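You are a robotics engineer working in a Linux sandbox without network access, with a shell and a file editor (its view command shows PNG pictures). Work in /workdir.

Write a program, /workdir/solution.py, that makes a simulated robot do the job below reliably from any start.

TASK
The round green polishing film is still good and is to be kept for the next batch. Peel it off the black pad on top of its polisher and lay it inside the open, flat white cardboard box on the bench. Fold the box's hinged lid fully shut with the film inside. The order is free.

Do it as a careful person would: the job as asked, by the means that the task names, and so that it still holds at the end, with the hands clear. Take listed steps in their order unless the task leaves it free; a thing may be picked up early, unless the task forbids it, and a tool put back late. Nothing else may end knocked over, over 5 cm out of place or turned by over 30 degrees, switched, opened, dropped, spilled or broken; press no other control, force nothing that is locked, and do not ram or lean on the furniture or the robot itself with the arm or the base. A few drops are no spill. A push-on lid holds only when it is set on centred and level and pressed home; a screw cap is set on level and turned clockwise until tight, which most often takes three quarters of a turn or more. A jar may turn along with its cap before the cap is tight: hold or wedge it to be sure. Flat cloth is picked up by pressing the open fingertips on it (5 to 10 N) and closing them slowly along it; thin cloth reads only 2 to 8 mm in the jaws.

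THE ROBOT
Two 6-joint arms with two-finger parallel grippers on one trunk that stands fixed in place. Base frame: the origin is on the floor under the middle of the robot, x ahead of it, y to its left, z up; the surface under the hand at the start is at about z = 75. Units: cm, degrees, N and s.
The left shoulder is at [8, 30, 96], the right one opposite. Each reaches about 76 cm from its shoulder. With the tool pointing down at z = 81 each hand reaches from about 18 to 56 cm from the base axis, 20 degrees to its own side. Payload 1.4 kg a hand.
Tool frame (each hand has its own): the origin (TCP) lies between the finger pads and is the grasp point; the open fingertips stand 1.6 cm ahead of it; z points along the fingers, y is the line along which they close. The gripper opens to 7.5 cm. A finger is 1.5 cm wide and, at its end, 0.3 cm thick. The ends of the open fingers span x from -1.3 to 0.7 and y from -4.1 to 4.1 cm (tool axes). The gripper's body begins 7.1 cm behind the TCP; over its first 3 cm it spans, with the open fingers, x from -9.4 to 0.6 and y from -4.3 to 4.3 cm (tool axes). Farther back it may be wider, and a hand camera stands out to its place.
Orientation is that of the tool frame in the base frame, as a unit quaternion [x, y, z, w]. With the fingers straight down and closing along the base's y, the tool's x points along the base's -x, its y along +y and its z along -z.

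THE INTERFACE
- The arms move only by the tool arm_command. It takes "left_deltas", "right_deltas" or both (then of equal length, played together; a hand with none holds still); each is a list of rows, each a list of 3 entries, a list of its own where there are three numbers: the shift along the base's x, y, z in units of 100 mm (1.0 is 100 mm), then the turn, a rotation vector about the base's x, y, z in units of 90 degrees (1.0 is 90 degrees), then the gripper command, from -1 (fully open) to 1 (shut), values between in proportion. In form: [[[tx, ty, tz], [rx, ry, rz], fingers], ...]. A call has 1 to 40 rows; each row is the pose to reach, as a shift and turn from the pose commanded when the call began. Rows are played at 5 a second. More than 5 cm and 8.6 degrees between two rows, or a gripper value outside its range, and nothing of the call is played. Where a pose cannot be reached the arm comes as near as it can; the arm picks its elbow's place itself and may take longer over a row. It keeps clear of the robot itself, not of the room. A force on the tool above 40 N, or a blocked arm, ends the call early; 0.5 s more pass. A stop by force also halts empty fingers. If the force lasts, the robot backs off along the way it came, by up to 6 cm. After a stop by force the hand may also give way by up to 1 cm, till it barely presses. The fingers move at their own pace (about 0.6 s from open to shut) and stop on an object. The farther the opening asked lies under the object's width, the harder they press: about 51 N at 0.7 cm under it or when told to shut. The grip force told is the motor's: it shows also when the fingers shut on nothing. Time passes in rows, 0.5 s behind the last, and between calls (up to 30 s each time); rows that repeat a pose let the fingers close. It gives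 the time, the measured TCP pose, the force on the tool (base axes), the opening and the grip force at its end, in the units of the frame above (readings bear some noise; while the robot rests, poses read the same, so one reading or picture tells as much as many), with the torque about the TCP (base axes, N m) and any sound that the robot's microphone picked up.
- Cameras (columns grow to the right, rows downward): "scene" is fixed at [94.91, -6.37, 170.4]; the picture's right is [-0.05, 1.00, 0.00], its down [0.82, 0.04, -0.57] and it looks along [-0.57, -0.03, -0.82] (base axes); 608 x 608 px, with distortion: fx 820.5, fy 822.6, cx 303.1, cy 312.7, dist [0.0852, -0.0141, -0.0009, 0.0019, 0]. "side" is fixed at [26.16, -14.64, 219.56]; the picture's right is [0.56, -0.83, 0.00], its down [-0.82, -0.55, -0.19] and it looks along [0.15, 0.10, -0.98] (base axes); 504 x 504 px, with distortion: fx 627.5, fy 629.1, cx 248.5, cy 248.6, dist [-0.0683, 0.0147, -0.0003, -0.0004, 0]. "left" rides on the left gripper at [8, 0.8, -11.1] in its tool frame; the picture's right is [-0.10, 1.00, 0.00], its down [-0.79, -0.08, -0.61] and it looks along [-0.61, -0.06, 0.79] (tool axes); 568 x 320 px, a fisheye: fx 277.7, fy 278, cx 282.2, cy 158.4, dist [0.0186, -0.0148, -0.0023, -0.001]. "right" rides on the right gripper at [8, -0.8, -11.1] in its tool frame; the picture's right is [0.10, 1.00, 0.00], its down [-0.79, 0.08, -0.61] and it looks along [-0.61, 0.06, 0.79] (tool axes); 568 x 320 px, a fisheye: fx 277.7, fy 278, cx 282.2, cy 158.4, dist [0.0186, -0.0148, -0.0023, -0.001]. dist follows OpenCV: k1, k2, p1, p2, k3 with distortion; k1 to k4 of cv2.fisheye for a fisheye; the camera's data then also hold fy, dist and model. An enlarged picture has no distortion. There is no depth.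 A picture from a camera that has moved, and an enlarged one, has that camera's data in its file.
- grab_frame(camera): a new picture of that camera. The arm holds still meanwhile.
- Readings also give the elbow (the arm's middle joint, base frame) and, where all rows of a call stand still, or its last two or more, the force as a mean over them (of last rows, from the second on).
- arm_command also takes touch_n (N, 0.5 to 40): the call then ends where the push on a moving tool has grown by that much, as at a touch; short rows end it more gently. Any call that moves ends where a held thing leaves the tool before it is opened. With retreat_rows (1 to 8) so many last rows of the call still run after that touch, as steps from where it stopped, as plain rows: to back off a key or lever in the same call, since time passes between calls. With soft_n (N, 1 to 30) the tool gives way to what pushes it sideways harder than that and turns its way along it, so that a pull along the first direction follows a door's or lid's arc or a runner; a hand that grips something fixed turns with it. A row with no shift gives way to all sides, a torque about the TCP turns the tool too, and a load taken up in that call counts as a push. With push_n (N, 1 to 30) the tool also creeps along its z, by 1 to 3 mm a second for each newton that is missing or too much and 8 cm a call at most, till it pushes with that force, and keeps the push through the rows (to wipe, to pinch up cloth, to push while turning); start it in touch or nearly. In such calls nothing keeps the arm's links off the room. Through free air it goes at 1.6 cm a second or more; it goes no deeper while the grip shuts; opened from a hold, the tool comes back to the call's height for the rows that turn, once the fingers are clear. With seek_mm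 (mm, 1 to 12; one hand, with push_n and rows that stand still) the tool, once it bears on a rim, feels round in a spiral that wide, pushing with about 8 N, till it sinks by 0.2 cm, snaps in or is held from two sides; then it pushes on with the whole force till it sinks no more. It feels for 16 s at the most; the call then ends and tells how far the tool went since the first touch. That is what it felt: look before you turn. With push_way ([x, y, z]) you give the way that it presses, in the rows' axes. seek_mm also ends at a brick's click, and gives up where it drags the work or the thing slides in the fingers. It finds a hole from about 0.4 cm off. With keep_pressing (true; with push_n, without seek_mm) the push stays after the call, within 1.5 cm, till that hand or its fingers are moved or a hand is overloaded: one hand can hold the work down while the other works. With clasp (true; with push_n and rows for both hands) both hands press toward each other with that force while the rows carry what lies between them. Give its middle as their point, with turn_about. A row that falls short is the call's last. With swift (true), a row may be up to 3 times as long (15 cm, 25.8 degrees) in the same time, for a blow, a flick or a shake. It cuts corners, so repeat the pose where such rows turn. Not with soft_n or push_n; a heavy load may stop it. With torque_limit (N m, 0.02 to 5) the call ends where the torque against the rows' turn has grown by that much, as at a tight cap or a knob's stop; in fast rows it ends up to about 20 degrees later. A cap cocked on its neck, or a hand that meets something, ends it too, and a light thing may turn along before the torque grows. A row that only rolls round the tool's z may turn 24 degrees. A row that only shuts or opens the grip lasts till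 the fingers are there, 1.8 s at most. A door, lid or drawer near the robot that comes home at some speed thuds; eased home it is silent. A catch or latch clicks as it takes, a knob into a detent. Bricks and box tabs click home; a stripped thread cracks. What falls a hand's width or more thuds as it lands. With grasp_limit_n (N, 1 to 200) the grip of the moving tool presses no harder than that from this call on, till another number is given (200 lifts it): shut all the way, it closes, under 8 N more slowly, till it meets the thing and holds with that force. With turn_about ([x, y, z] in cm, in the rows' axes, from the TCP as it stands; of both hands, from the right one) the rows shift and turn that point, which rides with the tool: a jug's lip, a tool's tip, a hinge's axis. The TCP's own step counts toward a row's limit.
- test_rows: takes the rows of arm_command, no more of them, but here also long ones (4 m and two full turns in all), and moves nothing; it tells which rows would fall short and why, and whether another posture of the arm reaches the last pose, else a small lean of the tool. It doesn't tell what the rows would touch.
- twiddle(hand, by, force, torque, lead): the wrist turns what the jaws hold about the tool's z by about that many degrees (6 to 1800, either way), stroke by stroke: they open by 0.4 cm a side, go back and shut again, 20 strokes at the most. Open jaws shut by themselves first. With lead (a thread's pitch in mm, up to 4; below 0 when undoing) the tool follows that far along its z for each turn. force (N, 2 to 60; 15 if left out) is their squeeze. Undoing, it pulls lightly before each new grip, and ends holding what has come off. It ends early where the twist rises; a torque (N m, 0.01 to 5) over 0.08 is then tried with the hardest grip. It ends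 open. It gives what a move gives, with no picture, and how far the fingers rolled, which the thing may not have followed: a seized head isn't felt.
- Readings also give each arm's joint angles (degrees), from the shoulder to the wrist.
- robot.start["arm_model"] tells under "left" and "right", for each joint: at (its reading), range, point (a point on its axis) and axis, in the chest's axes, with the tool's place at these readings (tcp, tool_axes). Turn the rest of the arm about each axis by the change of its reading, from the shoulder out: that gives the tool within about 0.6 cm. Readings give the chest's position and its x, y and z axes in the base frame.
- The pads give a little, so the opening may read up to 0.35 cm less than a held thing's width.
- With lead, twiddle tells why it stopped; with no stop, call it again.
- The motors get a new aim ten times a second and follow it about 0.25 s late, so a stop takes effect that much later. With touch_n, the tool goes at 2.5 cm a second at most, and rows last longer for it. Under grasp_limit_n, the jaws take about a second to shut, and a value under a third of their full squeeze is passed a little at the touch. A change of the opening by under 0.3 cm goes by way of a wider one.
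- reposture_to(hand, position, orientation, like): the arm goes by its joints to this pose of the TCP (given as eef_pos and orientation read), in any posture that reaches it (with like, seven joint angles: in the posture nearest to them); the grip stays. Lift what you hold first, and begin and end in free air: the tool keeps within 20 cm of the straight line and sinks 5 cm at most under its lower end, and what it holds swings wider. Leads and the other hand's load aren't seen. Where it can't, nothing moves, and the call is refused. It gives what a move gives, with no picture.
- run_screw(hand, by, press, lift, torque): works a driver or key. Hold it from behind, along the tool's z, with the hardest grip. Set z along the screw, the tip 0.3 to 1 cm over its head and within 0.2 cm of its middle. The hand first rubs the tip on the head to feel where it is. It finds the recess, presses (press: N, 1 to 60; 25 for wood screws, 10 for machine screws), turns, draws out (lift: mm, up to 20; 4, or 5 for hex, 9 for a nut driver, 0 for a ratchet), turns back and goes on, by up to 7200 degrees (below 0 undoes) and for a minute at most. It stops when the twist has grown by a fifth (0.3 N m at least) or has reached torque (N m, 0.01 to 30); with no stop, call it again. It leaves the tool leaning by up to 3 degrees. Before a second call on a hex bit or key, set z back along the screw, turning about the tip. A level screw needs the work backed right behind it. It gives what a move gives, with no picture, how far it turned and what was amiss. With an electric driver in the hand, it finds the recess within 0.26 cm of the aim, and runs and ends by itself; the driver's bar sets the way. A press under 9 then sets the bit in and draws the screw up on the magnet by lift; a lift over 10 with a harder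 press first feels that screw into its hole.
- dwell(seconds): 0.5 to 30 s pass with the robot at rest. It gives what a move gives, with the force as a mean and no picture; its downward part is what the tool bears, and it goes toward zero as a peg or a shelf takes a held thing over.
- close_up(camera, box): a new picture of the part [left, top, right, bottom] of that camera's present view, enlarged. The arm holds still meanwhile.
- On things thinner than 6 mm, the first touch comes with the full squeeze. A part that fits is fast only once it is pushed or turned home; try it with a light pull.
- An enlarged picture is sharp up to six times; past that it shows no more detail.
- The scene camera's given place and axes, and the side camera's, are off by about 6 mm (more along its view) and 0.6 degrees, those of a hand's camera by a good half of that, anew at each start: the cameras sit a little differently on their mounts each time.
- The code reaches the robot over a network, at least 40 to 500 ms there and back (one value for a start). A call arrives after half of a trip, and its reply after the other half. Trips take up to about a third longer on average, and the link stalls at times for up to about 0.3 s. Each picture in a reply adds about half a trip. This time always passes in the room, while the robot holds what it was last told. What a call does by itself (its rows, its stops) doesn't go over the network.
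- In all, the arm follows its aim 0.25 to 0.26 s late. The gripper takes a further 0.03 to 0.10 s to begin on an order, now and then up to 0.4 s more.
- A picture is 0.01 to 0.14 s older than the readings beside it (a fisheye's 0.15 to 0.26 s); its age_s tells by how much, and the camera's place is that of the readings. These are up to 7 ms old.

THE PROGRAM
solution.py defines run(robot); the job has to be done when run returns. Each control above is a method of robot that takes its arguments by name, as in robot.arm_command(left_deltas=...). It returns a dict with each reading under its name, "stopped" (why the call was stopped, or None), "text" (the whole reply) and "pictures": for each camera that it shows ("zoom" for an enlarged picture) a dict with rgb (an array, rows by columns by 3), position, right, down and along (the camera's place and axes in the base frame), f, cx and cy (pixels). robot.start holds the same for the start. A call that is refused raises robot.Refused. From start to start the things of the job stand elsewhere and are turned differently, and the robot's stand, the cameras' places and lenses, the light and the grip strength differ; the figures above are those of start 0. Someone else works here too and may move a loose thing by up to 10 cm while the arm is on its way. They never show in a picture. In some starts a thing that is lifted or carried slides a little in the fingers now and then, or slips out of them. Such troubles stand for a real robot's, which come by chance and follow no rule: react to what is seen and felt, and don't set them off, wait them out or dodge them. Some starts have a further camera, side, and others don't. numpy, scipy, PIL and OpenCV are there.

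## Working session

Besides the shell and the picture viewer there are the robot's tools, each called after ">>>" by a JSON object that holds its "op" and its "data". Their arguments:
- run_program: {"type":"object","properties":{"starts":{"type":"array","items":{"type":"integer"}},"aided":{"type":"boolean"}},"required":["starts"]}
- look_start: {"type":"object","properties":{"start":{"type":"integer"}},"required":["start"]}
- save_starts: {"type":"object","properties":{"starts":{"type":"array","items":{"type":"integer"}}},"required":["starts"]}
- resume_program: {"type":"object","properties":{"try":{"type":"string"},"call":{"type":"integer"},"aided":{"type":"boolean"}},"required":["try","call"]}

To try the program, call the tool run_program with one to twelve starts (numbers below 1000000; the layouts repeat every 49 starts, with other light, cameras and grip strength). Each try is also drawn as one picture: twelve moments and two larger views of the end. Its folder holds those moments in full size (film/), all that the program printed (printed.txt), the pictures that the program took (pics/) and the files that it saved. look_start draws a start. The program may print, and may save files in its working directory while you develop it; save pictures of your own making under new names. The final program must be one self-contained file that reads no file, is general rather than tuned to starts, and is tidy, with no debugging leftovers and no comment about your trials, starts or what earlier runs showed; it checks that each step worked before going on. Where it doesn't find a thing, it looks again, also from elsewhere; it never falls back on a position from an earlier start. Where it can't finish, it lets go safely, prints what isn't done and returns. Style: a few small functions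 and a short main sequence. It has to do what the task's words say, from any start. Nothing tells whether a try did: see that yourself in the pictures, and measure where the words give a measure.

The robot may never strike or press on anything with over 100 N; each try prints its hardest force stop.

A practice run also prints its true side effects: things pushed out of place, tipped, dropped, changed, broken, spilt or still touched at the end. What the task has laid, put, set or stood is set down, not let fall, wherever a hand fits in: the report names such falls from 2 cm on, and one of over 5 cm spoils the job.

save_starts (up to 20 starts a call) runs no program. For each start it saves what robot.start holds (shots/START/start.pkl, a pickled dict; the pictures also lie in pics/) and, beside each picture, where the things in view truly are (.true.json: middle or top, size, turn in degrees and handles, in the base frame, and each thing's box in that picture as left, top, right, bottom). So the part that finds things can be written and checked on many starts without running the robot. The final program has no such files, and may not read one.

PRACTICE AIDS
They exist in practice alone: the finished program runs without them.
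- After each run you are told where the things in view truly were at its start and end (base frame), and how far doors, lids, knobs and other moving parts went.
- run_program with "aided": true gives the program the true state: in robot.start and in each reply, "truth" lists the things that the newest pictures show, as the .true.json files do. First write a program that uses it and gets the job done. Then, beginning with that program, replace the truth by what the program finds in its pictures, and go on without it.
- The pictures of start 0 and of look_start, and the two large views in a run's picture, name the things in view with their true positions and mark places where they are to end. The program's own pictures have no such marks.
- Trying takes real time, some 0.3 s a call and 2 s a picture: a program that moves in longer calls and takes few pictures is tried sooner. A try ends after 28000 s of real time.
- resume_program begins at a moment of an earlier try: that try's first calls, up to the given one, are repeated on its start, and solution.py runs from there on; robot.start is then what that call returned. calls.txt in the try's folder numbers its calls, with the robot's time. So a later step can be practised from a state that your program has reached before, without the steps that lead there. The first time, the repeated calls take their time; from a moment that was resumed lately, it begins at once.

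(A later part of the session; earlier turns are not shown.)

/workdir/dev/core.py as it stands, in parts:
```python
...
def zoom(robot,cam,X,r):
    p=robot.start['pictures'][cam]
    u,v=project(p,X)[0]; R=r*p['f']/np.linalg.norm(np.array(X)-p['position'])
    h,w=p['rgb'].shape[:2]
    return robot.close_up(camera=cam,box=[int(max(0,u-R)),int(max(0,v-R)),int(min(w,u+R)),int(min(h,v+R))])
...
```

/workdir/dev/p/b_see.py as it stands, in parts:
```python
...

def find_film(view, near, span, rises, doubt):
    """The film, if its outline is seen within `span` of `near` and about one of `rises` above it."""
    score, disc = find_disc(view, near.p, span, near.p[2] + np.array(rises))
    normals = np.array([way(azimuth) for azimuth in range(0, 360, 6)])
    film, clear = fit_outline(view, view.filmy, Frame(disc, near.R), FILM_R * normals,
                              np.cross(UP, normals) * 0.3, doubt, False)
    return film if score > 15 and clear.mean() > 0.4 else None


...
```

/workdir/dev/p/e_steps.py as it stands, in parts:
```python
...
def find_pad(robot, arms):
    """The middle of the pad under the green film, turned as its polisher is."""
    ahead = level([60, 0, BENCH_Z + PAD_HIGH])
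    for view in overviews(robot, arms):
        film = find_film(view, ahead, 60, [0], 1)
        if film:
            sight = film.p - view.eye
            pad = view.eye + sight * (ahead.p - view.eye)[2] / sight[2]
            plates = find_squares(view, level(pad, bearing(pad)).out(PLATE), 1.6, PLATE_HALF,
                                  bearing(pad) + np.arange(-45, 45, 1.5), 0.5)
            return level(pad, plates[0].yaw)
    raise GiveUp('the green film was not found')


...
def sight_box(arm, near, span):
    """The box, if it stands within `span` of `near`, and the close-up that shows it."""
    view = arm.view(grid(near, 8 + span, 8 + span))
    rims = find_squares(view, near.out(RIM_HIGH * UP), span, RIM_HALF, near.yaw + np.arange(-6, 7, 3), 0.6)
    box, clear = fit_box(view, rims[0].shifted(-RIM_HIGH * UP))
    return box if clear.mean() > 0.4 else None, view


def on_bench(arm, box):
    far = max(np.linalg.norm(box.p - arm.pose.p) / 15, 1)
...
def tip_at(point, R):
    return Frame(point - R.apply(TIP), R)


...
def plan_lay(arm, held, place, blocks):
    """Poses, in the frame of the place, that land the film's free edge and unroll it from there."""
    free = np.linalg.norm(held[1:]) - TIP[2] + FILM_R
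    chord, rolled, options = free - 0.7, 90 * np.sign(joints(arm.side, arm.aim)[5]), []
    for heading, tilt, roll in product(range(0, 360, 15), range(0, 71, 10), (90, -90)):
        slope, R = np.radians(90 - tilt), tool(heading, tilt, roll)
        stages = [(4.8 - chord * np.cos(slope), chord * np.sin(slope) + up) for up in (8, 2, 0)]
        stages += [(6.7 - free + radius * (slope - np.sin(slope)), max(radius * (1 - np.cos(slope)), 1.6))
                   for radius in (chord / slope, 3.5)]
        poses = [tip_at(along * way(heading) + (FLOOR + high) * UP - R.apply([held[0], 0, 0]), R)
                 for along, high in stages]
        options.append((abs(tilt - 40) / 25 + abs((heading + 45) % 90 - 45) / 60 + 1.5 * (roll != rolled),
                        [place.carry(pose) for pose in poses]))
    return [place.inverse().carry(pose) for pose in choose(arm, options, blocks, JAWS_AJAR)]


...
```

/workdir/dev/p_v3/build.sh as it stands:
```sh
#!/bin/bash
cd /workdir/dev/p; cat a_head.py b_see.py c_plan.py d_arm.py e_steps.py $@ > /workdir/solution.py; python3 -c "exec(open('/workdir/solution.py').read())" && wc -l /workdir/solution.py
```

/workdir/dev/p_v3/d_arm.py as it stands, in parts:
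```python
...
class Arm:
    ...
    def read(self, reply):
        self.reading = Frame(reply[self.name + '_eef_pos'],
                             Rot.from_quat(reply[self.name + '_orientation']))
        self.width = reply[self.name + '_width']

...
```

View /tmp/m.png

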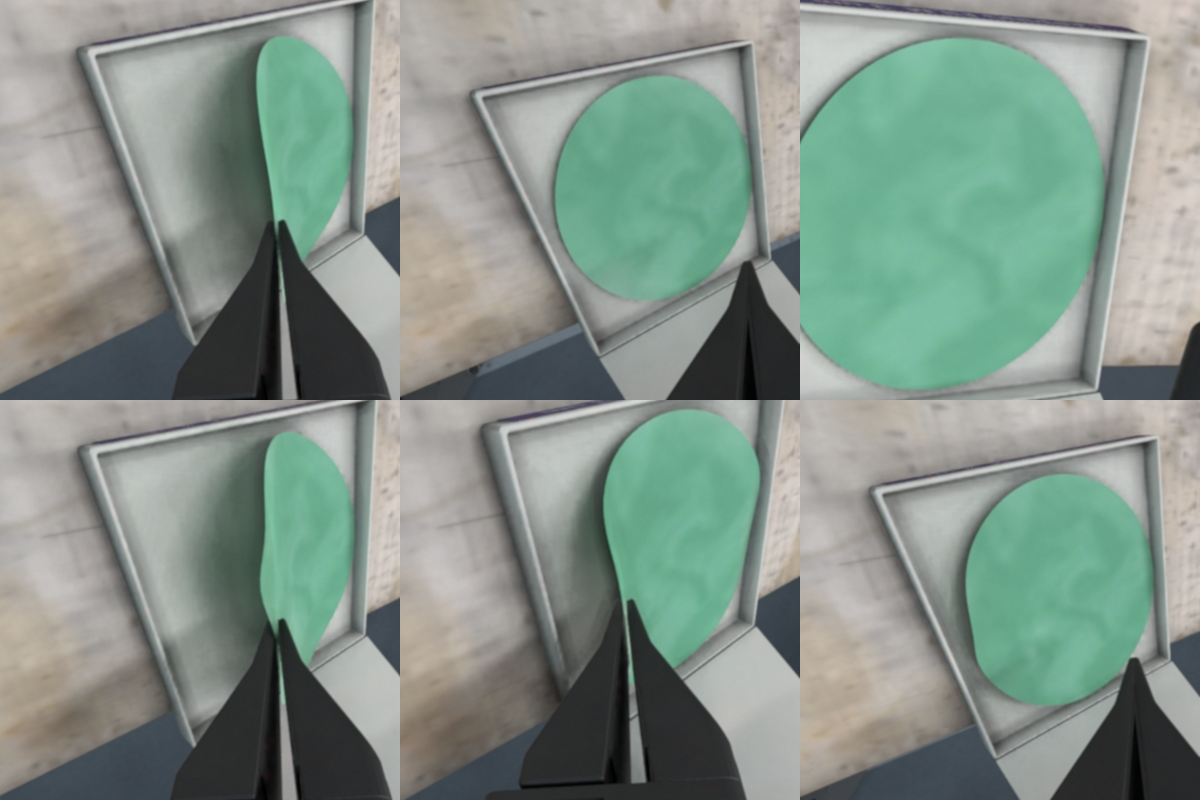

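```bash
cd /workdir; python3 - <<'E'
import glob,re,numpy as np
from PIL import Image,ImageDraw
D=['031_start70','032_start112','032_start116','032_start129','038_start114','032_start124','038_start113','031_start50','031_start93']
m=Image.new('RGB',(9*200,3*280))
for k,d in enumerate(D):
    F=sorted(glob.glob('runs/'+d+'/pics/*zoom.png'))
    for j in range(3):
        i=Image.open(F[-6+j]).convert('RGB'); a=np.array(i).astype(int); g=a[...,1]-(a[...,0]+a[...,2])/2>22; y,x=np.nonzero(g); cx,cy=int(np.median(x)),int(np.median(y))
        i=i.crop((cx-130,cy-182,cx+130,cy+182)).resize((200,280),Image.LANCZOS); ImageDraw.Draw(i).text((3,3),d[5:],fill='red'); m.paste(i,(k*200,j*280))
m.save('/tmp/m.png')
E
for r in 70 50 93; do echo $r; grep -E "lay_film:|on_bench|choose" runs/031_start$r/log.txt | sed -n '/choose.*/,$p' | awk '/lay_film:/{l=$0} /choose/{print substr($0,1,90)} /on_bench/{if(l)print substr(l,1,85); print "      ",substr($0,index($0,"TRUE"),75); l=""}' | sed -n 4,13p; done
```

```text
70
   choose pen 0.00 reach 8.1 clear 2.5 heading 7 tilt 40 q [ 67.  56.  69. 144.  34. -37.]
#64 lay_film:703+ r t 120.5 cmd [34.43  7.99 86.41] lag [ 0.   -0.35  0.01] dR [-0.7 
       TRUE film [37.9, 8.1, 81.1] top 86.4 box [37.7, 8.1, 75.7] yaw 7.0 tilt 0 h
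#70 lay_film:703+ r t 125.7 cmd [34.58  7.85 84.48] lag [-0.17 -0.19 -0.15] dR [-1.1 
       TRUE film [38.8, 8.3, 79.3] top 84.0 box [37.7, 8.1, 75.7] yaw 7.0 tilt 0 h
#76 lay_film:703+ r t 131.4 cmd [33.35  7.52 80.71] lag [ 0.11 -0.    0.01] dR [-0.2 
       TRUE film [38.5, 8.0, 76.5] top 80.4 box [37.7, 8.1, 75.7] yaw 7.0 tilt 0 h
#80 lay_film:703+ r t 135.0 cmd [32.25  7.29 77.58] lag [0.11 0.17 0.58] dR [ 0.3 -0.
       TRUE film [38.2, 8.1, 75.8] top 77.8 box [37.7, 8.1, 75.7] yaw 7.0 tilt 0 h
#83 lay_film:712+ r t 136.7 cmd [32.38  7.42 78.17] lag [-0.05 -0.08  0.02] dR [-0.1 
50
   choose pen 0.65 reach 11.4 clear 3.0 heading -21 tilt 30 q [-53.  73.  88. 139. -16.  6
#56 lay_film:703+ l t 102.6 cmd [37.48  1.32 87.15] lag [ 0.01 -0.1   0.43] dR [-0.5 
       TRUE film [41.0, 0.3, 81.1] top 86.8 box [39.3, 0.6, 75.7] yaw 174.0 tilt 0
#62 lay_film:703+ l t 107.0 cmd [37.24  0.93 85.36] lag [ 0.22 -0.1   0.39] dR [-0.8 
       TRUE film [41.5, -0.1, 80.1] top 85.4 box [39.3, 0.6, 75.7] yaw 174.0 tilt 
#68 lay_film:703+ l t 112.5 cmd [35.11  1.49 81.5 ] lag [0.05 0.07 0.23] dR [-0.3 -0.
       TRUE film [40.1, 0.4, 77.1] top 81.4 box [39.3, 0.6, 75.7] yaw 174.0 tilt 0
#72 lay_film:703+ l t 116.0 cmd [33.98  2.16 77.98] lag [ 0.26 -0.36  0.6 ] dR [-0.9 
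       TRUE film [39.9, 0.3, 75.9] top 78.2 box [39.3, 0.6, 75.7] yaw 174.0 tilt 0
#77 lay_film:712+ l t 119.3 cmd [34.03  1.75 78.3 ] lag [0.18 0.09 0.29] dR [-0.3 -0.
93
   choose pen 1.20 reach 4.5 clear 3.3 heading -15 tilt 10 q [ 16.  63.  64. 170.   5. -59
#58 lay_film:703+ r t 129.0 cmd [ 46.03 -23.88  88.79] lag [0.18 0.19 0.52] dR [ 0.4 
       TRUE film [47.1, -25.1, 83.2] top 89.2 box [43.1, -23.3, 75.7] yaw 73.0 til
#62 lay_film:703+ r t 133.0 cmd [ 45.96 -23.61  86.68] lag [0.3  0.01 0.55] dR [ 0.4 
       TRUE film [47.0, -25.0, 81.0] top 87.0 box [43.1, -23.3, 75.7] yaw 73.0 til
#66 lay_film:703+ r t 138.1 cmd [ 42.02 -22.24  83.48] lag [ 0.1  -0.11 -0.31] dR [-0
       TRUE film [44.1, -24.1, 77.9] top 83.1 box [43.1, -23.3, 75.7] yaw 73.0 til
#72 lay_film:703+ r t 144.7 cmd [ 40.25 -21.85  79.7 ] lag [ 0.08  0.01 -0.05] dR [ 0
       TRUE film [43.7, -23.9, 76.3] top 79.5 box [43.1, -23.3, 75.7] yaw 73.0 til
#76 lay_film:712+ r t 147.9 cmd [ 40.77 -21.86  80.15] lag [-0.23 -0.   -0.23] dR [-0
```

View /tmp/m.png

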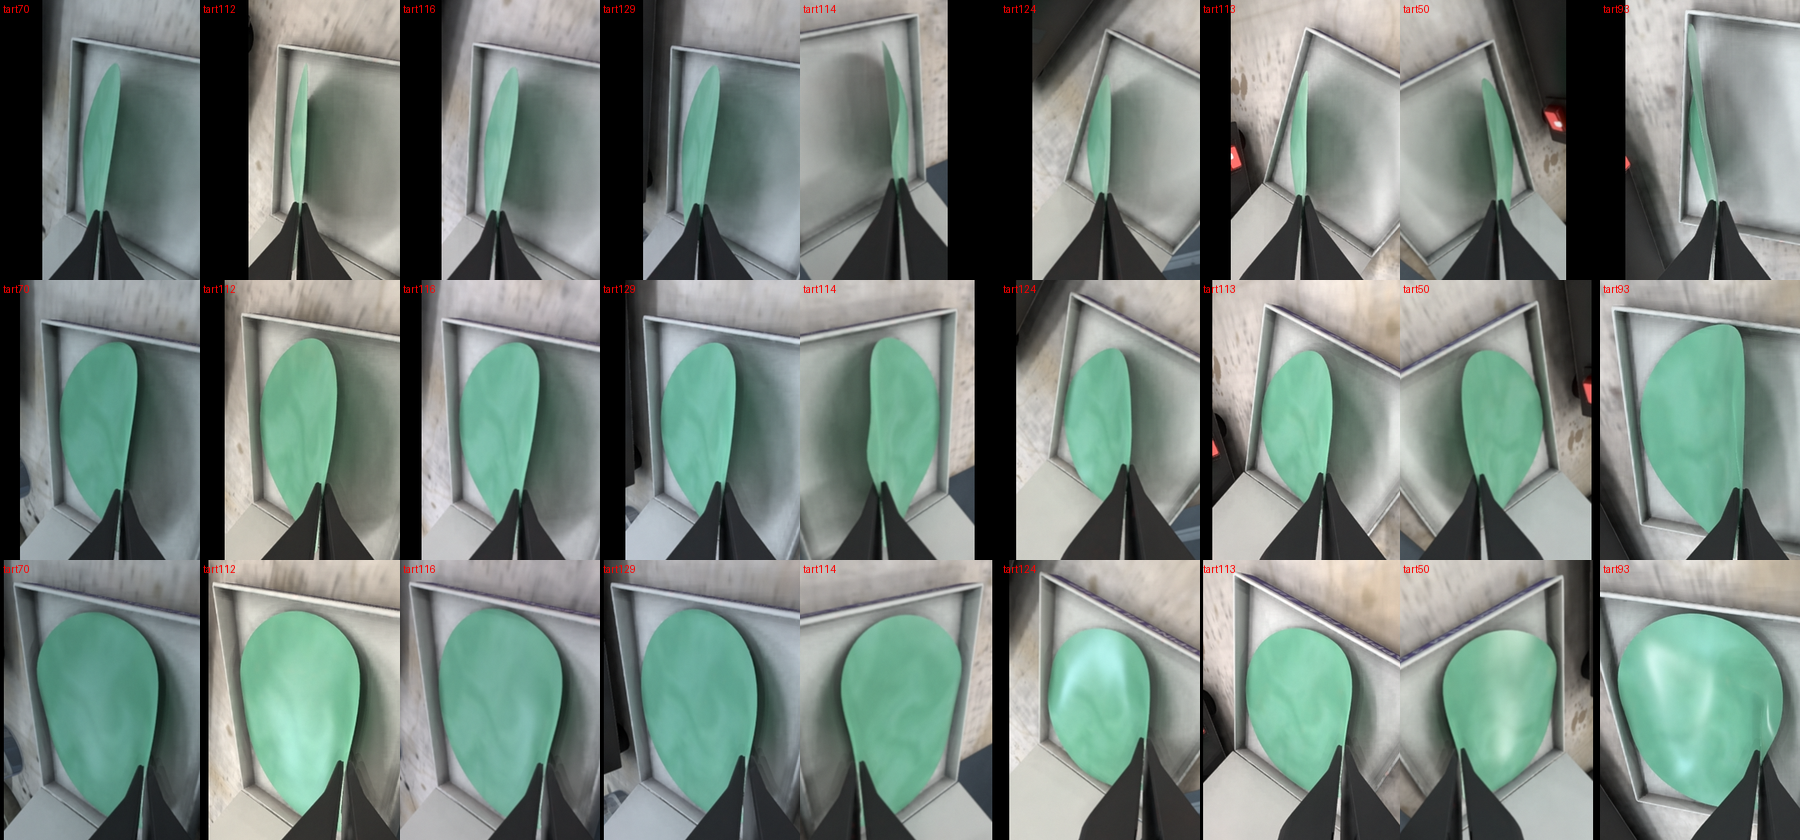

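```bash
cd /workdir/dev/p; python3 - <<'E'
s=open('e_steps.py').read()
old=s[s.index("        stages = [(4.8"):s.index("        poses = [tip_at(along * way")]
new='''        stages = [(4.8 - (chord + back) * np.cos(slope), chord * np.sin(slope) + up)
                  for back, up in ((0, 8), (0, 2), (2, 0))]
        stages += [(6.55 - free + radius * (slope - np.sin(slope)), max(radius * (1 - np.cos(slope)), 1.6))
                   for radius in (chord / slope, 3.5)]
'''
s=s.replace(old,new)
s=s.replace("find_film(view, ahead, 60, [0], 1)","find_film(view, ahead, 60, [0], 1, clarity=0.45)")
open('e_steps.py','w').write(s)
s=open('b_see.py').read()
s=s.replace("def find_film(view, near, span, rises, doubt):","def find_film(view, near, span, rises, doubt, clarity=0.3):").replace("clear.mean() > 0.4 else None\n\n\ndef square","clear.mean() > clarity else None\n\n\ndef square")
open('b_see.py','w').write(s)
E
sed -n '/^def find_film/,/^def square/p' b_see.py; ./build.sh z_dbg.py z_opt.py; python3 t_sim.py "range(49)" 2>&1 | cut -c1-170 | grep -v "{} $"
```

```text
def find_film(view, near, span, rises, doubt, clarity=0.3):
    """The film, if its outline is seen within `span` of `near` and about one of `rises` above it."""
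    score, disc = find_disc(view, near.p, span, near.p[2] + np.array(rises))
    normals = np.array([way(azimuth) for azimuth in range(0, 360, 6)])
    film, clear = fit_outline(view, view.filmy, Frame(disc, near.R), FILM_R * normals,
                              np.cross(UP, normals) * 0.3, doubt, False)
    return film if score > 15 and clear.mean() > clarity else None


def square(half, high):
969 /workdir/solution.py
 1  162s swap {withdraw: (2.6, tub, tip), fold_lid: (2.4, lid, finger)} 
 5  171s swap {} {'slide_film': 2.2}
 7  162s swap {withdraw: (2.7, tub, tip)} 
 9  140s  {fold_lid: (0.6, lid, tip)} 
10  174s swap {withdraw: (1.7, body, body)} 
12  149s  {look_down<lid_is_shut: (3.4, body, tip)} 
13  150s  {} {'slide_film': 2.2, 'lay_film': 2.5, 'shut_lid': 2.5}
15  166s swap {fold_lid: (1.3, lid, finger)} 
16  183s swap {} {'peel_film': 2.0}
17  145s  {withdraw: (0.0, lid, tip)} 
19  162s  {withdraw: (2.6, tub, tip), look_at_pad<slide_film: (3.3, post, finger), slide_film: (1.5, platen, finger)} {'fold_lid': 2.4}
21  169s swap {withdraw: (2.7, tub, tip)} 
23  169s swap {withdraw: (2.7, tub, tip), fold_lid: (0.0, lid, tip)} 
24  184s swap {withdraw: (1.7, body2, cam)} {'slide_film': 2.0}
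25  164s swap {fold_lid: (2.1, lid, finger)} 
27  144s  {withdraw: (2.7, tub, tip)} 
28  146s  {withdraw: (2.1, lid, tip)} {'slide_film': 2.2}
29  146s  {withdraw: (2.6, tub, tip)} 
36  150s  {} {'slide_film': 2.2}
37  170s swap {fold_lid: (2.3, lid, finger)} {'slide_film': 2.2}
41  148s  {} {'slide_film': 2.2}
43  169s swap {} {'slide_film': 2.2}
45  143s  {withdraw: (2.4, lid, tip)} 
46  166s  {look_at_pad<slide_film: (3.1, post, finger), slide_film: (1.5, platen, finger), peel_film: (1.5, post, tip)} 
47  158s swap {withdraw: (2.7, tub, tip), fold_lid: (0.0, lid, tip)} 
48  161s swap {withdraw: (2.7, tub, tip)} 
```

>>> {"op": "run_program", "data": {"starts": [114,163,108,111,115,117,120,121,122,144,145,142]}}

```text
start 114: the program ran to its end; ended at 252 s after 116 calls; force stops 0; side effects: none; picture: runs/040_start114/film.png
truly, at the start (base frame, cm): polishing film middle [76.9, 24.6, 101.9]; lapping film box middle [54.0, 3.7, 75.7], turned 141.0 degrees; film box lid middle [47.0, -4.9, 82.3], turned to 125.0 degrees (shut 0.0, open 125.0); bottle cap middle [52.8, 26.9, 90.2], turned -25.0 degrees; start key middle [34.8, 43.5, 87.0], slid to -0.0 (shut 0.0, open 0.1); water bottle middle [52.8, 26.9, 82.8], turned -25.0 degrees; mains switch middle [35.4, 40.2, 78.5], turned to 12.0 degrees (shut -12.0, open 12.0); masking tape roll middle [47.4, 36.6, 76.0], turned -15.0 degrees; clear key middle [33.2, 45.1, 87.0], slid to -0.0 (shut 0.0, open 0.1); jog key middle [31.6, 46.7, 87.0], slid to -0.0 (shut 0.0, open 0.1); down key middle [30.1, 48.3, 87.0], slid to -0.0 (shut 0.0, open 0.1); front right clamp lever middle [40.5, 43.9, 104.3], turned to 112.0 degrees (shut 0.0, open 115.0); mode key middle [26.9, 51.4,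 87.0], slid to -0.0 (shut 0.0, open 0.1); mode key middle [61.8, 17.5, 87.0], slid to -0.0 (shut 0.0, open 0.1); short-tailed cable coil middle [17.7, 35.1, 76.1], turned -45.0 degrees; rubber polishing pad middle [60.2, 45.6, 81.5], turned -48.0 degrees
truly, at the end (base frame, cm): polishing film middle [54.4, 3.3, 75.4]; lapping film box middle [54.2, 3.7, 75.7], turned 140.0 degrees; film box lid middle [54.2, 3.8, 76.5], turned to -0.0 degrees (shut 0.0, open 125.0); front left clamp lever middle [62.1, 24.8, 104.3], turned to -0.0 degrees (shut 0.0, open 115.0); bottle cap middle [52.8, 26.9, 90.2], turned -25.0 degrees; mode key middle [61.8, 17.5, 87.0], slid to -0.0 (shut 0.0, open 0.1); up key middle [63.3, 15.9, 87.0], slid to -0.0 (shut 0.0, open 0.1); down key middle [64.9, 14.3, 87.0], slid to -0.0 (shut 0.0, open 0.1); jog key middle [66.5, 12.7, 87.0], slid to -0.0 (shut 0.0, open 0.1); water bottle middle [52.8, 26.9, 82.8], turned -25.0 degrees; clear key middle [68.0, 11.1, 87.0], slid to -0.0 (shut 0.0, open 0.1); start key middle [69.6, 9.5, 87.0], slid to -0.0 (shut 0.0, open 0.1); rubber polishing pad middle [76.8, 24.7, 101.6], turned -45.0 degrees; platen middle [76.9, 24.6, 100.8], turned to -0.0 degrees (shut 0.0, open 360.0); front right clamp lever middle [77.6, 9.9, 104.3], turned to 0.0 degrees (shut 0.0, open 115.0); front right clamp lever middle [40.5, 43.9, 104.3], turned to 112.0 degrees (shut 0.0, open 115.0)
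truly, parts that move: film box lid turns from 0 (shut) to 125 (open) degrees: 125 at the start, -0 to 125 on the way, -0 at the end; start key slides from 0 (shut) to 1 (open) mm: -0 at the start, -0 to -0 on the way, -0 at the end; mains switch turns from -12 (shut) to 12 (open) degrees: 12 at the start, 12 to 12 on the way, 12 at the end; clear key slides from 0 (shut) to 1 (open) mm: -0 at the start, -0 to -0 on the way, -0 at the end; jog key slides from 0 (shut) to 1 (open) mm: -0 at the start, -0 to -0 on the way, -0 at the end; down key slides from 0 (shut) to 1 (open) mm: -0 at the start, -0 to -0 on the way, -0 at the end; front right clamp lever turns from 0 (shut) to 115 (open) degrees: 112 at the start, 0 to 112 on the way, 0 at the end; mode key slides from 0 (shut) to 1 (open) mm: -0 at the start, -0 to -0 on the way, -0 at the end
Done: the film lies in the box and the lid is shut.

start 163: the program ran to its end; ended at 304 s after 124 calls; force stops 0; side effects: none; picture: runs/040_start163/film.png
truly, at the start (base frame, cm): polishing film middle [76.9, 24.6, 101.9]; lapping film box middle [54.0, 3.7, 75.7], turned 141.0 degrees; film box lid middle [47.0, -4.9, 82.3], turned to 125.0 degrees (shut 0.0, open 125.0); bottle cap middle [52.8, 26.9, 90.2], turned -25.0 degrees; start key middle [34.8, 43.5, 87.0], slid to -0.0 (shut 0.0, open 0.1); mains switch middle [35.4, 40.2, 78.5], turned to 12.0 degrees (shut -12.0, open 12.0); water bottle middle [52.8, 26.9, 82.8], turned -25.0 degrees; masking tape roll middle [47.4, 36.6, 76.0], turned -15.0 degrees; clear key middle [33.2, 45.1, 87.0], slid to -0.0 (shut 0.0, open 0.1); jog key middle [31.6, 46.7, 87.0], slid to -0.0 (shut 0.0, open 0.1); down key middle [30.1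, 48.3, 87.0], slid to -0.0 (shut 0.0, open 0.1); front right clamp lever middle [40.5, 43.9, 104.3], turned to 112.0 degrees (shut 0.0, open 115.0); up key middle [28.5, 49.8, 87.0], slid to -0.0 (shut 0.0, open 0.1); mode key middle [26.9, 51.4, 87.0], slid to -0.0 (shut 0.0, open 0.1); mode key middle [61.8, 17.5, 87.0], slid to -0.0 (shut 0.0, open 0.1); short-tailed cable coil middle [17.7, 35.1, 76.1], turned -45.0 degrees
truly, at the end (base frame, cm): polishing film middle [54.3, 3.4, 75.4]; lapping film box middle [54.1, 3.8, 75.7], turned 140.0 degrees; film box lid middle [54.2, 3.8, 76.5], turned to -0.0 degrees (shut 0.0, open 125.0); front right clamp lever middle [40.5, 43.9, 104.3], turned to 112.0 degrees (shut 0.0, open 115.0); start key middle [34.8, 43.5, 87.0], slid to -0.0 (shut 0.0, open 0.1); clear key middle [33.2, 45.1, 87.0], slid to -0.0 (shut 0.0, open 0.1); jog key middle [31.6, 46.7, 87.0], slid to -0.0 (shut 0.0, open 0.1); down key middle [30.1, 48.3, 87.0], slid to -0.0 (shut 0.0, open 0.1); front left clamp lever middle [28.3, 56.7, 104.3], turned to 115.0 degrees (shut 0.0, open 115.0); up key middle [28.5, 49.8, 87.0], slid to -0.0 (shut 0.0, open 0.1); mode key middle [26.9, 51.4, 87.0], slid to -0.0 (shut 0.0, open 0.1); short-tailed cable coil middle [17.7, 35.1, 76.1], turned -45.0 degrees; mains switch middle [35.4, 40.2, 78.5], turned to 12.0 degrees (shut -12.0, open 12.0); bottle cap middle [52.8, 26.9, 90.2], turned -25.0 degrees; polishing film middle [41.9, 58.8, 101.9]; rubber polishing pad middle [41.9, 58.8, 101.6], turned -45.0 degrees
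truly, parts that move: film box lid turns from 0 (shut) to 125 (open) degrees: 125 at the start, 0 to 125 on the way, -0 at the end; start key slides from 0 (shut) to 1 (open) mm: -0 at the start, -0 to -0 on the way, -0 at the end; mains switch turns from -12 (shut) to 12 (open) degrees: 12 at the start, 12 to 12 on the way, 12 at the end; clear key slides from 0 (shut) to 1 (open) mm: -0 at the start, -0 to -0 on the way, -0 at the end; jog key slides from 0 (shut) to 1 (open) mm: -0 at the start, -0 to -0 on the way, -0 at the end; down key slides from 0 (shut) to 1 (open) mm: -0 at the start, -0 to -0 on the way, -0 at the end; front right clamp lever turns from 0 (shut) to 115 (open) degrees: 112 at the start, 0 to 112 on the way, 112 at the end; up key slides from 0 (shut) to 1 (open) mm: -0 at the start, -0 to -0 on the way, -0 at the end
Done: the film lies in the box and the lid is shut.

start 108: the program ran to its end; ended at 264 s after 102 calls; force stops 0; side effects: none; picture: runs/040_start108/film.png
truly, at the start (base frame, cm): polishing film middle [62.8, 31.7, 101.9]; lapping film box middle [43.6, 10.4, 75.7], turned -163.0 degrees; film box lid middle [46.8, -0.2, 82.3], turned to 125.0 degrees (shut 0.0, open 125.0); mode key middle [47.6, 24.6, 87.0], slid to -0.0 (shut 0.0, open 0.1); up key middle [49.2, 23.0, 87.0], slid to -0.0 (shut 0.0, open 0.1); bottle cap middle [38.6, 33.9, 90.2], turned -25.0 degrees; down key middle [50.8, 21.4, 87.0], slid to -0.0 (shut 0.0, open 0.1); jog key middle [52.3, 19.8, 87.0], slid to -0.0 (shut 0.0, open 0.1); water bottle middle [38.6, 33.9, 82.8], turned -25.0 degrees; clear key middle [53.9, 18.2, 87.0], slid to -0.0 (shut 0.0, open 0.1); start key middle [55.5, 16.6, 87.0],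 slid to -0.0 (shut 0.0, open 0.1); front left clamp lever middle [48.0, 31.8, 104.3], turned to 0.0 degrees (shut 0.0, open 115.0); mains switch middle [56.0, 13.2, 78.5], turned to 12.0 degrees (shut -12.0, open 12.0); second fibre polisher middle [60.7, 29.3, 91.2], turned -46.0 degrees; masking tape roll middle [33.2, 43.6, 76.0], turned -15.0 degrees; clear plastic bag middle [53.3, 44.8, 82.4]
truly, at the end (base frame, cm): polishing film middle [43.8, 10.7, 75.4]; lapping film box middle [43.7, 10.5, 75.7], turned -164.0 degrees; film box lid middle [43.7, 10.6, 76.5], turned to -0.0 degrees (shut 0.0, open 125.0); front right clamp lever middle [26.4, 51.0, 104.3], turned to 112.0 degrees (shut 0.0, open 115.0); bottle cap middle [38.6, 33.9, 90.2], turned -25.0 degrees; front left clamp lever middle [48.0, 31.8, 104.3], turned to 0.0 degrees (shut 0.0, open 115.0); start key middle [20.7, 50.6, 87.0], slid to -0.0 (shut 0.0, open 0.1); water bottle middle [38.6, 33.9, 82.8], turned -25.0 degrees; clear key middle [19.1, 52.2, 87.0], slid to -0.0 (shut 0.0, open 0.1); start key middle [55.5, 16.6, 87.0], slid to -0.0 (shut 0.0, open 0.1); jog key middle [17.5, 53.8, 87.0], slid to -0.0 (shut 0.0, open 0.1); front right clamp lever middle [63.5, 17.0, 104.3], turned to 0.0 degrees (shut 0.0, open 115.0); mode key middle [47.6, 24.6, 87.0], slid to -0.0 (shut 0.0, open 0.1); clear key middle [53.9, 18.2, 87.0], slid to -0.0 (shut 0.0, open 0.1); jog key middle [52.3, 19.8, 87.0], slid to -0.0 (shut 0.0, open 0.1); mains switch middle [21.2, 47.2, 78.5], turned to 12.0 degrees (shut -12.0, open 12.0)
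truly, parts that move: film box lid turns from 0 (shut) to 125 (open) degrees: 125 at the start, -0 to 125 on the way, -0 at the end; mode key slides from 0 (shut) to 1 (open) mm: -0 at the start, -0 to -0 on the way, -0 at the end; up key slides from 0 (shut) to 1 (open) mm: -0 at the start, -0 to -0 on the way, -0 at the end; down key slides from 0 (shut) to 1 (open) mm: -0 at the start, -0 to -0 on the way, -0 at the end; jog key slides from 0 (shut) to 1 (open) mm: -0 at the start, -0 to -0 on the way, -0 at the end; clear key slides from 0 (shut) to 1 (open) mm: -0 at the start, -0 to -0 on the way, -0 at the end; start key slides from 0 (shut) to 1 (open) mm: -0 at the start, -0 to -0 on the way, -0 at the end; front left clamp lever turns from 0 (shut) to 115 (open) degrees: 0 at the start, 0 to 0 on the way, 0 at the end
Done: the film lies in the box and the lid is shut.

start 111: the program ran to its end; ended at 223 s after 104 calls; force stops 0; side effects: none; picture: runs/040_start111/film.png
truly, at the start (base frame, cm): polishing film middle [71.8, 3.1, 101.9]; lapping film box middle [43.9, 6.2, 75.7], turned 83.0 degrees; film box lid middle [32.9, 7.5, 82.3], turned to 125.0 degrees (shut 0.0, open 125.0); waste water tub middle [51.0, -28.5, 80.0], turned -90.0 degrees; bottle cap middle [56.3, 21.7, 90.2], turned -70.0 degrees; water bottle middle [56.3, 21.7, 82.8], turned -70.0 degrees; mains switch middle [53.4, 43.4, 78.5], turned to 12.0 degrees (shut -12.0, open 12.0); start key middle [55.4, 46.2, 87.0], slid to -0.0 (shut 0.0, open 0.1); masking tape roll middle [59.4, 32.3, 76.0], turned -60.0 degrees; clear key middle [55.4, 48.4, 87.0], slid to -0.0 (shut 0.0, open 0.1); short-tailed cable coil middle [37.4, 52.3, 76.1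], turned -90.0 degrees; jog key middle [55.4, 50.6, 87.0], slid to -0.0 (shut 0.0, open 0.1); mode key middle [56.1, 8.7, 87.0], slid to -0.0 (shut 0.0, open 0.1); down key middle [55.4, 52.9, 87.0], slid to -0.0 (shut 0.0, open 0.1); bottle cap middle [66.0, -40.5, 90.2], turned -70.0 degrees; front right clamp lever middle [59.7, 42.4, 104.3], turned to 112.0 degrees (shut 0.0, open 115.0)
truly, at the end (base frame, cm): polishing film middle [44.3, 6.0, 75.4]; lapping film box middle [44.0, 6.2, 75.7], turned 83.0 degrees; film box lid middle [44.1, 6.2, 76.5], turned to -0.0 degrees (shut 0.0, open 125.0); front left clamp lever middle [61.4, 13.6, 104.3], turned to 0.0 degrees (shut 0.0, open 115.0); bottle cap middle [56.3, 21.7, 90.2], turned -70.0 degrees; mode key middle [56.1, 8.7, 87.0], slid to -0.0 (shut 0.0, open 0.1); up key middle [56.0, 6.5, 87.0], slid to -0.0 (shut 0.0, open 0.1); down key middle [56.0, 4.2, 87.0], slid to -0.0 (shut 0.0, open 0.1); jog key middle [56.0, 2.0, 87.0], slid to -0.0 (shut 0.0, open 0.1); clear key middle [55.9, -0.3, 87.0], slid to -0.0 (shut 0.0, open 0.1); water bottle middle [56.3, 21.7, 82.8], turned -70.0 degrees; start key middle [55.9, -2.5, 87.0], slid to -0.0 (shut 0.0, open 0.1); front right clamp lever middle [61.9, -7.9, 104.3], turned to 0.0 degrees (shut 0.0, open 115.0); rubber polishing pad middle [71.7, 3.1, 101.6], turned -90.0 degrees; platen middle [71.8, 3.1, 100.8], turned to -0.0 degrees (shut 0.0, open 360.0); second fibre polisher middle [68.6, 2.8, 91.2], turned -91.0 degrees
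truly, parts that move: film box lid turns from 0 (shut) to 125 (open) degrees: 125 at the start, -0 to 125 on the way, -0 at the end; mains switch turns from -12 (shut) to 12 (open) degrees: 12 at the start, 12 to 12 on the way, 12 at the end; start key slides from 0 (shut) to 1 (open) mm: -0 at the start, -0 to -0 on the way, -0 at the end; clear key slides from 0 (shut) to 1 (open) mm: -0 at the start, -0 to -0 on the way, -0 at the end; jog key slides from 0 (shut) to 1 (open) mm: -0 at the start, -0 to -0 on the way, -0 at the end; mode key slides from 0 (shut) to 1 (open) mm: -0 at the start, -0 to -0 on the way, -0 at the end; down key slides from 0 (shut) to 1 (open) mm: -0 at the start, -0 to -0 on the way, -0 at the end; front right clamp lever turns from 0 (shut) to 115 (open) degrees: 112 at the start, 0 to 112 on the way, 0 at the end
Done: the film lies in the box and the lid is shut.

start 115: the program ran to its end; ended at 198 s after 92 calls; force stops 0; side effects: none; picture: runs/040_start115/film.png
truly, at the start (base frame, cm): polishing film middle [66.8, -6.9, 101.9]; lapping film box middle [38.4, -14.7, 75.7], turned 178.0 degrees; film box lid middle [38.1, -25.3, 82.6], turned to 121.1 degrees (shut 0.0, open 125.0); waste water tub middle [46.0, -38.5, 80.0], turned -90.0 degrees; short-tailed cable coil middle [32.4, 42.3, 76.1], turned -90.0 degrees; mains switch middle [48.9, -15.2, 78.5], turned to 12.0 degrees (shut -12.0, open 12.0); mains switch middle [48.4, 33.4, 78.5], turned to 12.0 degrees (shut -12.0, open 12.0); start key middle [50.9, -12.5, 87.0], slid to -0.0 (shut 0.0, open 0.1); clear key middle [50.4, 38.4, 87.0], slid to -0.0 (shut 0.0, open 0.1); jog key middle [50.4, 40.6, 87.0], slid to -0.0 (shut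 0.0, open 0.1); clear key middle [50.9, -10.3, 87.0], slid to -0.0 (shut 0.0, open 0.1); down key middle [50.4, 42.9, 87.0], slid to -0.0 (shut 0.0, open 0.1); jog key middle [51.0, -8.0, 87.0], slid to -0.0 (shut 0.0, open 0.1); up key middle [50.4, 45.1, 87.0], slid to -0.0 (shut 0.0, open 0.1); front right clamp lever middle [56.9, -17.9, 104.3], turned to 0.0 degrees (shut 0.0, open 115.0); mode key middle [50.4, 47.4, 87.0], slid to -0.0 (shut 0.0, open 0.1)
truly, at the end (base frame, cm): polishing film middle [39.0, -14.0, 75.4]; lapping film box middle [38.6, -14.3, 75.7], turned 179.0 degrees; film box lid middle [38.6, -14.2, 76.5], turned to -0.0 degrees (shut 0.0, open 125.0); front right clamp lever middle [56.9, -17.9, 104.3], turned to 0.0 degrees (shut 0.0, open 115.0); start key middle [50.9, -12.5, 87.0], slid to -0.0 (shut 0.0, open 0.1); clear key middle [50.9, -10.3, 87.0], slid to -0.0 (shut 0.0, open 0.1); jog key middle [51.0, -8.0, 87.0], slid to -0.0 (shut 0.0, open 0.1); down key middle [51.0, -5.8, 87.0], slid to -0.0 (shut 0.0, open 0.1); up key middle [51.0, -3.5, 87.0], slid to -0.0 (shut 0.0, open 0.1); mains switch middle [48.9, -15.2, 78.5], turned to 12.0 degrees (shut -12.0, open 12.0); mode key middle [51.1, -1.3, 87.0], slid to -0.0 (shut 0.0, open 0.1); platen crank middle [66.1, -7.2, 100.0], turned to 0.0 degrees (shut 0.0, open 360.0); rubber polishing pad middle [66.8, -6.9, 101.6], turned -90.0 degrees; platen middle [66.8, -6.9, 100.8], turned to -0.0 degrees (shut 0.0, open 360.0); front left clamp lever middle [56.4, 3.6, 104.3], turned to 0.0 degrees (shut 0.0, open 115.0); waste water tub middle [46.0, -38.5, 80.0], turned -90.0 degrees
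truly, parts that move: film box lid turns from 0 (shut) to 125 (open) degrees: 121.1 at the start, -0 to 121.5 on the way, -0 at the end; mains switch turns from -12 (shut) to 12 (open) degrees: 12 at the start, 12 to 12 on the way, 12 at the end; mains switch turns from -12 (shut) to 12 (open) degrees: 12 at the start, 12 to 12 on the way, 12 at the end; start key slides from 0 (shut) to 1 (open) mm: -0 at the start, -0 to -0 on the way, -0 at the end; clear key slides from 0 (shut) to 1 (open) mm: -0 at the start, -0 to -0 on the way, -0 at the end; jog key slides from 0 (shut) to 1 (open) mm: -0 at the start, -0 to -0 on the way, -0 at the end; down key slides from 0 (shut) to 1 (open) mm: -0 at the start, -0 to -0 on the way, -0 at the end; up key slides from 0 (shut) to 1 (open) mm: -0 at the start, -0 to -0 on the way, -0 at the end
Done: the film lies in the box and the lid is shut.

start 117: the program ran to its end; ended at 336 s after 132 calls; force stops 0; side effects: none; picture: runs/040_start117/film.png
truly, at the start (base frame, cm): polishing film middle [74.1, -27.4, 101.9]; lapping film box middle [58.7, -1.4, 75.7], turned 33.0 degrees; film box lid middle [52.6, 7.8, 82.3], turned to 125.0 degrees (shut 0.0, open 125.0); waste water tub middle [37.1, -35.0, 80.0], turned -135.0 degrees; mains switch middle [55.6, -20.6, 78.5], turned to 12.0 degrees (shut -12.0, open 12.0); start key middle [59.0, -20.1, 87.0], slid to -0.0 (shut 0.0, open 0.1); clear key middle [60.6, -18.5, 87.0], slid to -0.0 (shut 0.0, open 0.1); bottle cap middle [39.2, -54.1, 90.2], turned -115.0 degrees; water bottle middle [39.2, -54.1, 82.8], turned -115.0 degrees; front right clamp lever middle [59.4, -28.1, 104.3], turned to 0.0 degrees (shut 0.0, open 115.0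); jog key middle [62.2, -17.0, 87.0], slid to -0.0 (shut 0.0, open 0.1); lint-free wipe middle [53.8, -47.1, 75.1]; down key middle [63.8, -15.4, 87.0], slid to -0.0 (shut 0.0, open 0.1); up key middle [65.4, -13.8, 87.0], slid to -0.0 (shut 0.0, open 0.1); mode key middle [67.0, -12.3, 87.0], slid to -0.0 (shut 0.0, open 0.1); second fibre polisher middle [71.7, -25.3, 91.2], turned -136.0 degrees
truly, at the end (base frame, cm): polishing film middle [58.9, -1.2, 75.4]; lapping film box middle [58.7, -1.4, 75.7], turned 34.0 degrees; film box lid middle [58.7, -1.5, 76.5], turned to -0.0 degrees (shut 0.0, open 125.0); waste water tub middle [37.1, -35.0, 80.0], turned -135.0 degrees; bottle cap middle [39.2, -54.1, 90.2], turned -115.0 degrees; bottle cap middle [76.4, -3.3, 90.2], turned -115.0 degrees; front right clamp lever middle [59.4, -28.1, 104.3], turned to 0.0 degrees (shut 0.0, open 115.0); water bottle middle [39.2, -54.1, 82.8], turned -115.0 degrees; mode key middle [67.0, -12.3, 87.0], slid to -0.0 (shut 0.0, open 0.1); up key middle [65.4, -13.8, 87.0], slid to -0.0 (shut 0.0, open 0.1); front left clamp lever middle [74.3, -12.6, 104.3], turned to 0.0 degrees (shut 0.0, open 115.0); down key middle [63.8, -15.4, 87.0], slid to -0.0 (shut 0.0, open 0.1); jog key middle [62.2, -17.0, 87.0], slid to -0.0 (shut 0.0, open 0.1); clear key middle [60.6, -18.5, 87.0], slid to -0.0 (shut 0.0, open 0.1); start key middle [59.0, -20.1, 87.0], slid to -0.0 (shut 0.0, open 0.1); water bottle middle [76.4, -3.3, 82.8], turned -115.0 degrees
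truly, parts that move: film box lid turns from 0 (shut) to 125 (open) degrees: 125 at the start, -0 to 125 on the way, -0 at the end; mains switch turns from -12 (shut) to 12 (open) degrees: 12 at the start, 12 to 12 on the way, 12 at the end; start key slides from 0 (shut) to 1 (open) mm: -0 at the start, -0 to -0 on the way, -0 at the end; clear key slides from 0 (shut) to 1 (open) mm: -0 at the start, -0 to -0 on the way, -0 at the end; front right clamp lever turns from 0 (shut) to 115 (open) degrees: 0 at the start, 0 to 0 on the way, 0 at the end; jog key slides from 0 (shut) to 1 (open) mm: -0 at the start, -0 to -0 on the way, -0 at the end; down key slides from 0 (shut) to 1 (open) mm: -0 at the start, -0 to -0 on the way, -0 at the end; up key slides from 0 (shut) to 1 (open) mm: -0 at the start, -0 to -0 on the way, -0 at the end
Done: the film lies in the box and the lid is shut.

start 120: the program ran to its end; ended at 195 s after 97 calls; force stops 0; side effects: none; picture: runs/040_start120/film.png
truly, at the start (base frame, cm): polishing film middle [60.0, -48.6, 101.9]; lapping film box middle [42.6, -24.3, 75.7], turned 51.0 degrees; film box lid middle [33.9, -17.4, 82.3], turned to 125.0 degrees (shut 0.0, open 125.0); jog key middle [48.0, -38.2, 87.0], slid to -0.0 (shut 0.0, open 0.1); clear key middle [46.4, -39.7, 87.0], slid to -0.0 (shut 0.0, open 0.1); down key middle [49.7, -36.6, 87.0], slid to -0.0 (shut 0.0, open 0.1); start key middle [44.8, -41.3, 87.0], slid to -0.0 (shut 0.0, open 0.1); up key middle [51.3, -35.1, 87.0], slid to -0.0 (shut 0.0, open 0.1); mode key middle [52.9, -33.5, 87.0], slid to -0.0 (shut 0.0, open 0.1); mains switch middle [41.5, -41.8, 78.5], turned to 12.0 degrees (shut -12.0, open 12.0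); bottle cap middle [62.2, -24.5, 90.2], turned -115.0 degrees; water bottle middle [62.2, -24.5, 82.8], turned -115.0 degrees; second fibre polisher middle [57.6, -46.5, 91.2], turned -136.0 degrees; front right clamp lever middle [45.3, -49.3, 104.3], turned to 0.0 degrees (shut 0.0, open 115.0); front left clamp lever middle [60.1, -33.8, 104.3], turned to 0.0 degrees (shut 0.0, open 115.0); platen crank middle [59.3, -48.3, 100.0], turned to 0.0 degrees (shut 0.0, open 360.0)
truly, at the end (base frame, cm): polishing film middle [42.8, -24.6, 75.4]; lapping film box middle [42.6, -24.4, 75.7], turned 51.0 degrees; film box lid middle [42.7, -24.4, 76.5], turned to -0.0 degrees (shut 0.0, open 125.0); front left clamp lever middle [60.1, -33.8, 104.3], turned to 0.0 degrees (shut 0.0, open 115.0); front right clamp lever middle [45.3, -49.3, 104.3], turned to 0.0 degrees (shut 0.0, open 115.0); down key middle [49.7, -36.6, 87.0], slid to -0.0 (shut 0.0, open 0.1); jog key middle [48.0, -38.2, 87.0], slid to -0.0 (shut 0.0, open 0.1); up key middle [51.3, -35.1, 87.0], slid to -0.0 (shut 0.0, open 0.1); clear key middle [46.4, -39.7, 87.0], slid to -0.0 (shut 0.0, open 0.1); mode key middle [52.9, -33.5, 87.0], slid to -0.0 (shut 0.0, open 0.1); start key middle [44.8, -41.3, 87.0], slid to -0.0 (shut 0.0, open 0.1); rubber polishing pad middle [60.0, -48.6, 101.6], turned -135.0 degrees; platen middle [60.0, -48.6, 100.8], turned to -0.0 degrees (shut 0.0, open 360.0); bottle cap middle [62.2, -24.5, 90.2], turned -115.0 degrees; second fibre polisher middle [57.6, -46.5, 91.2], turned -136.0 degrees; mains switch middle [41.5, -41.8, 78.5], turned to 12.0 degrees (shut -12.0, open 12.0)
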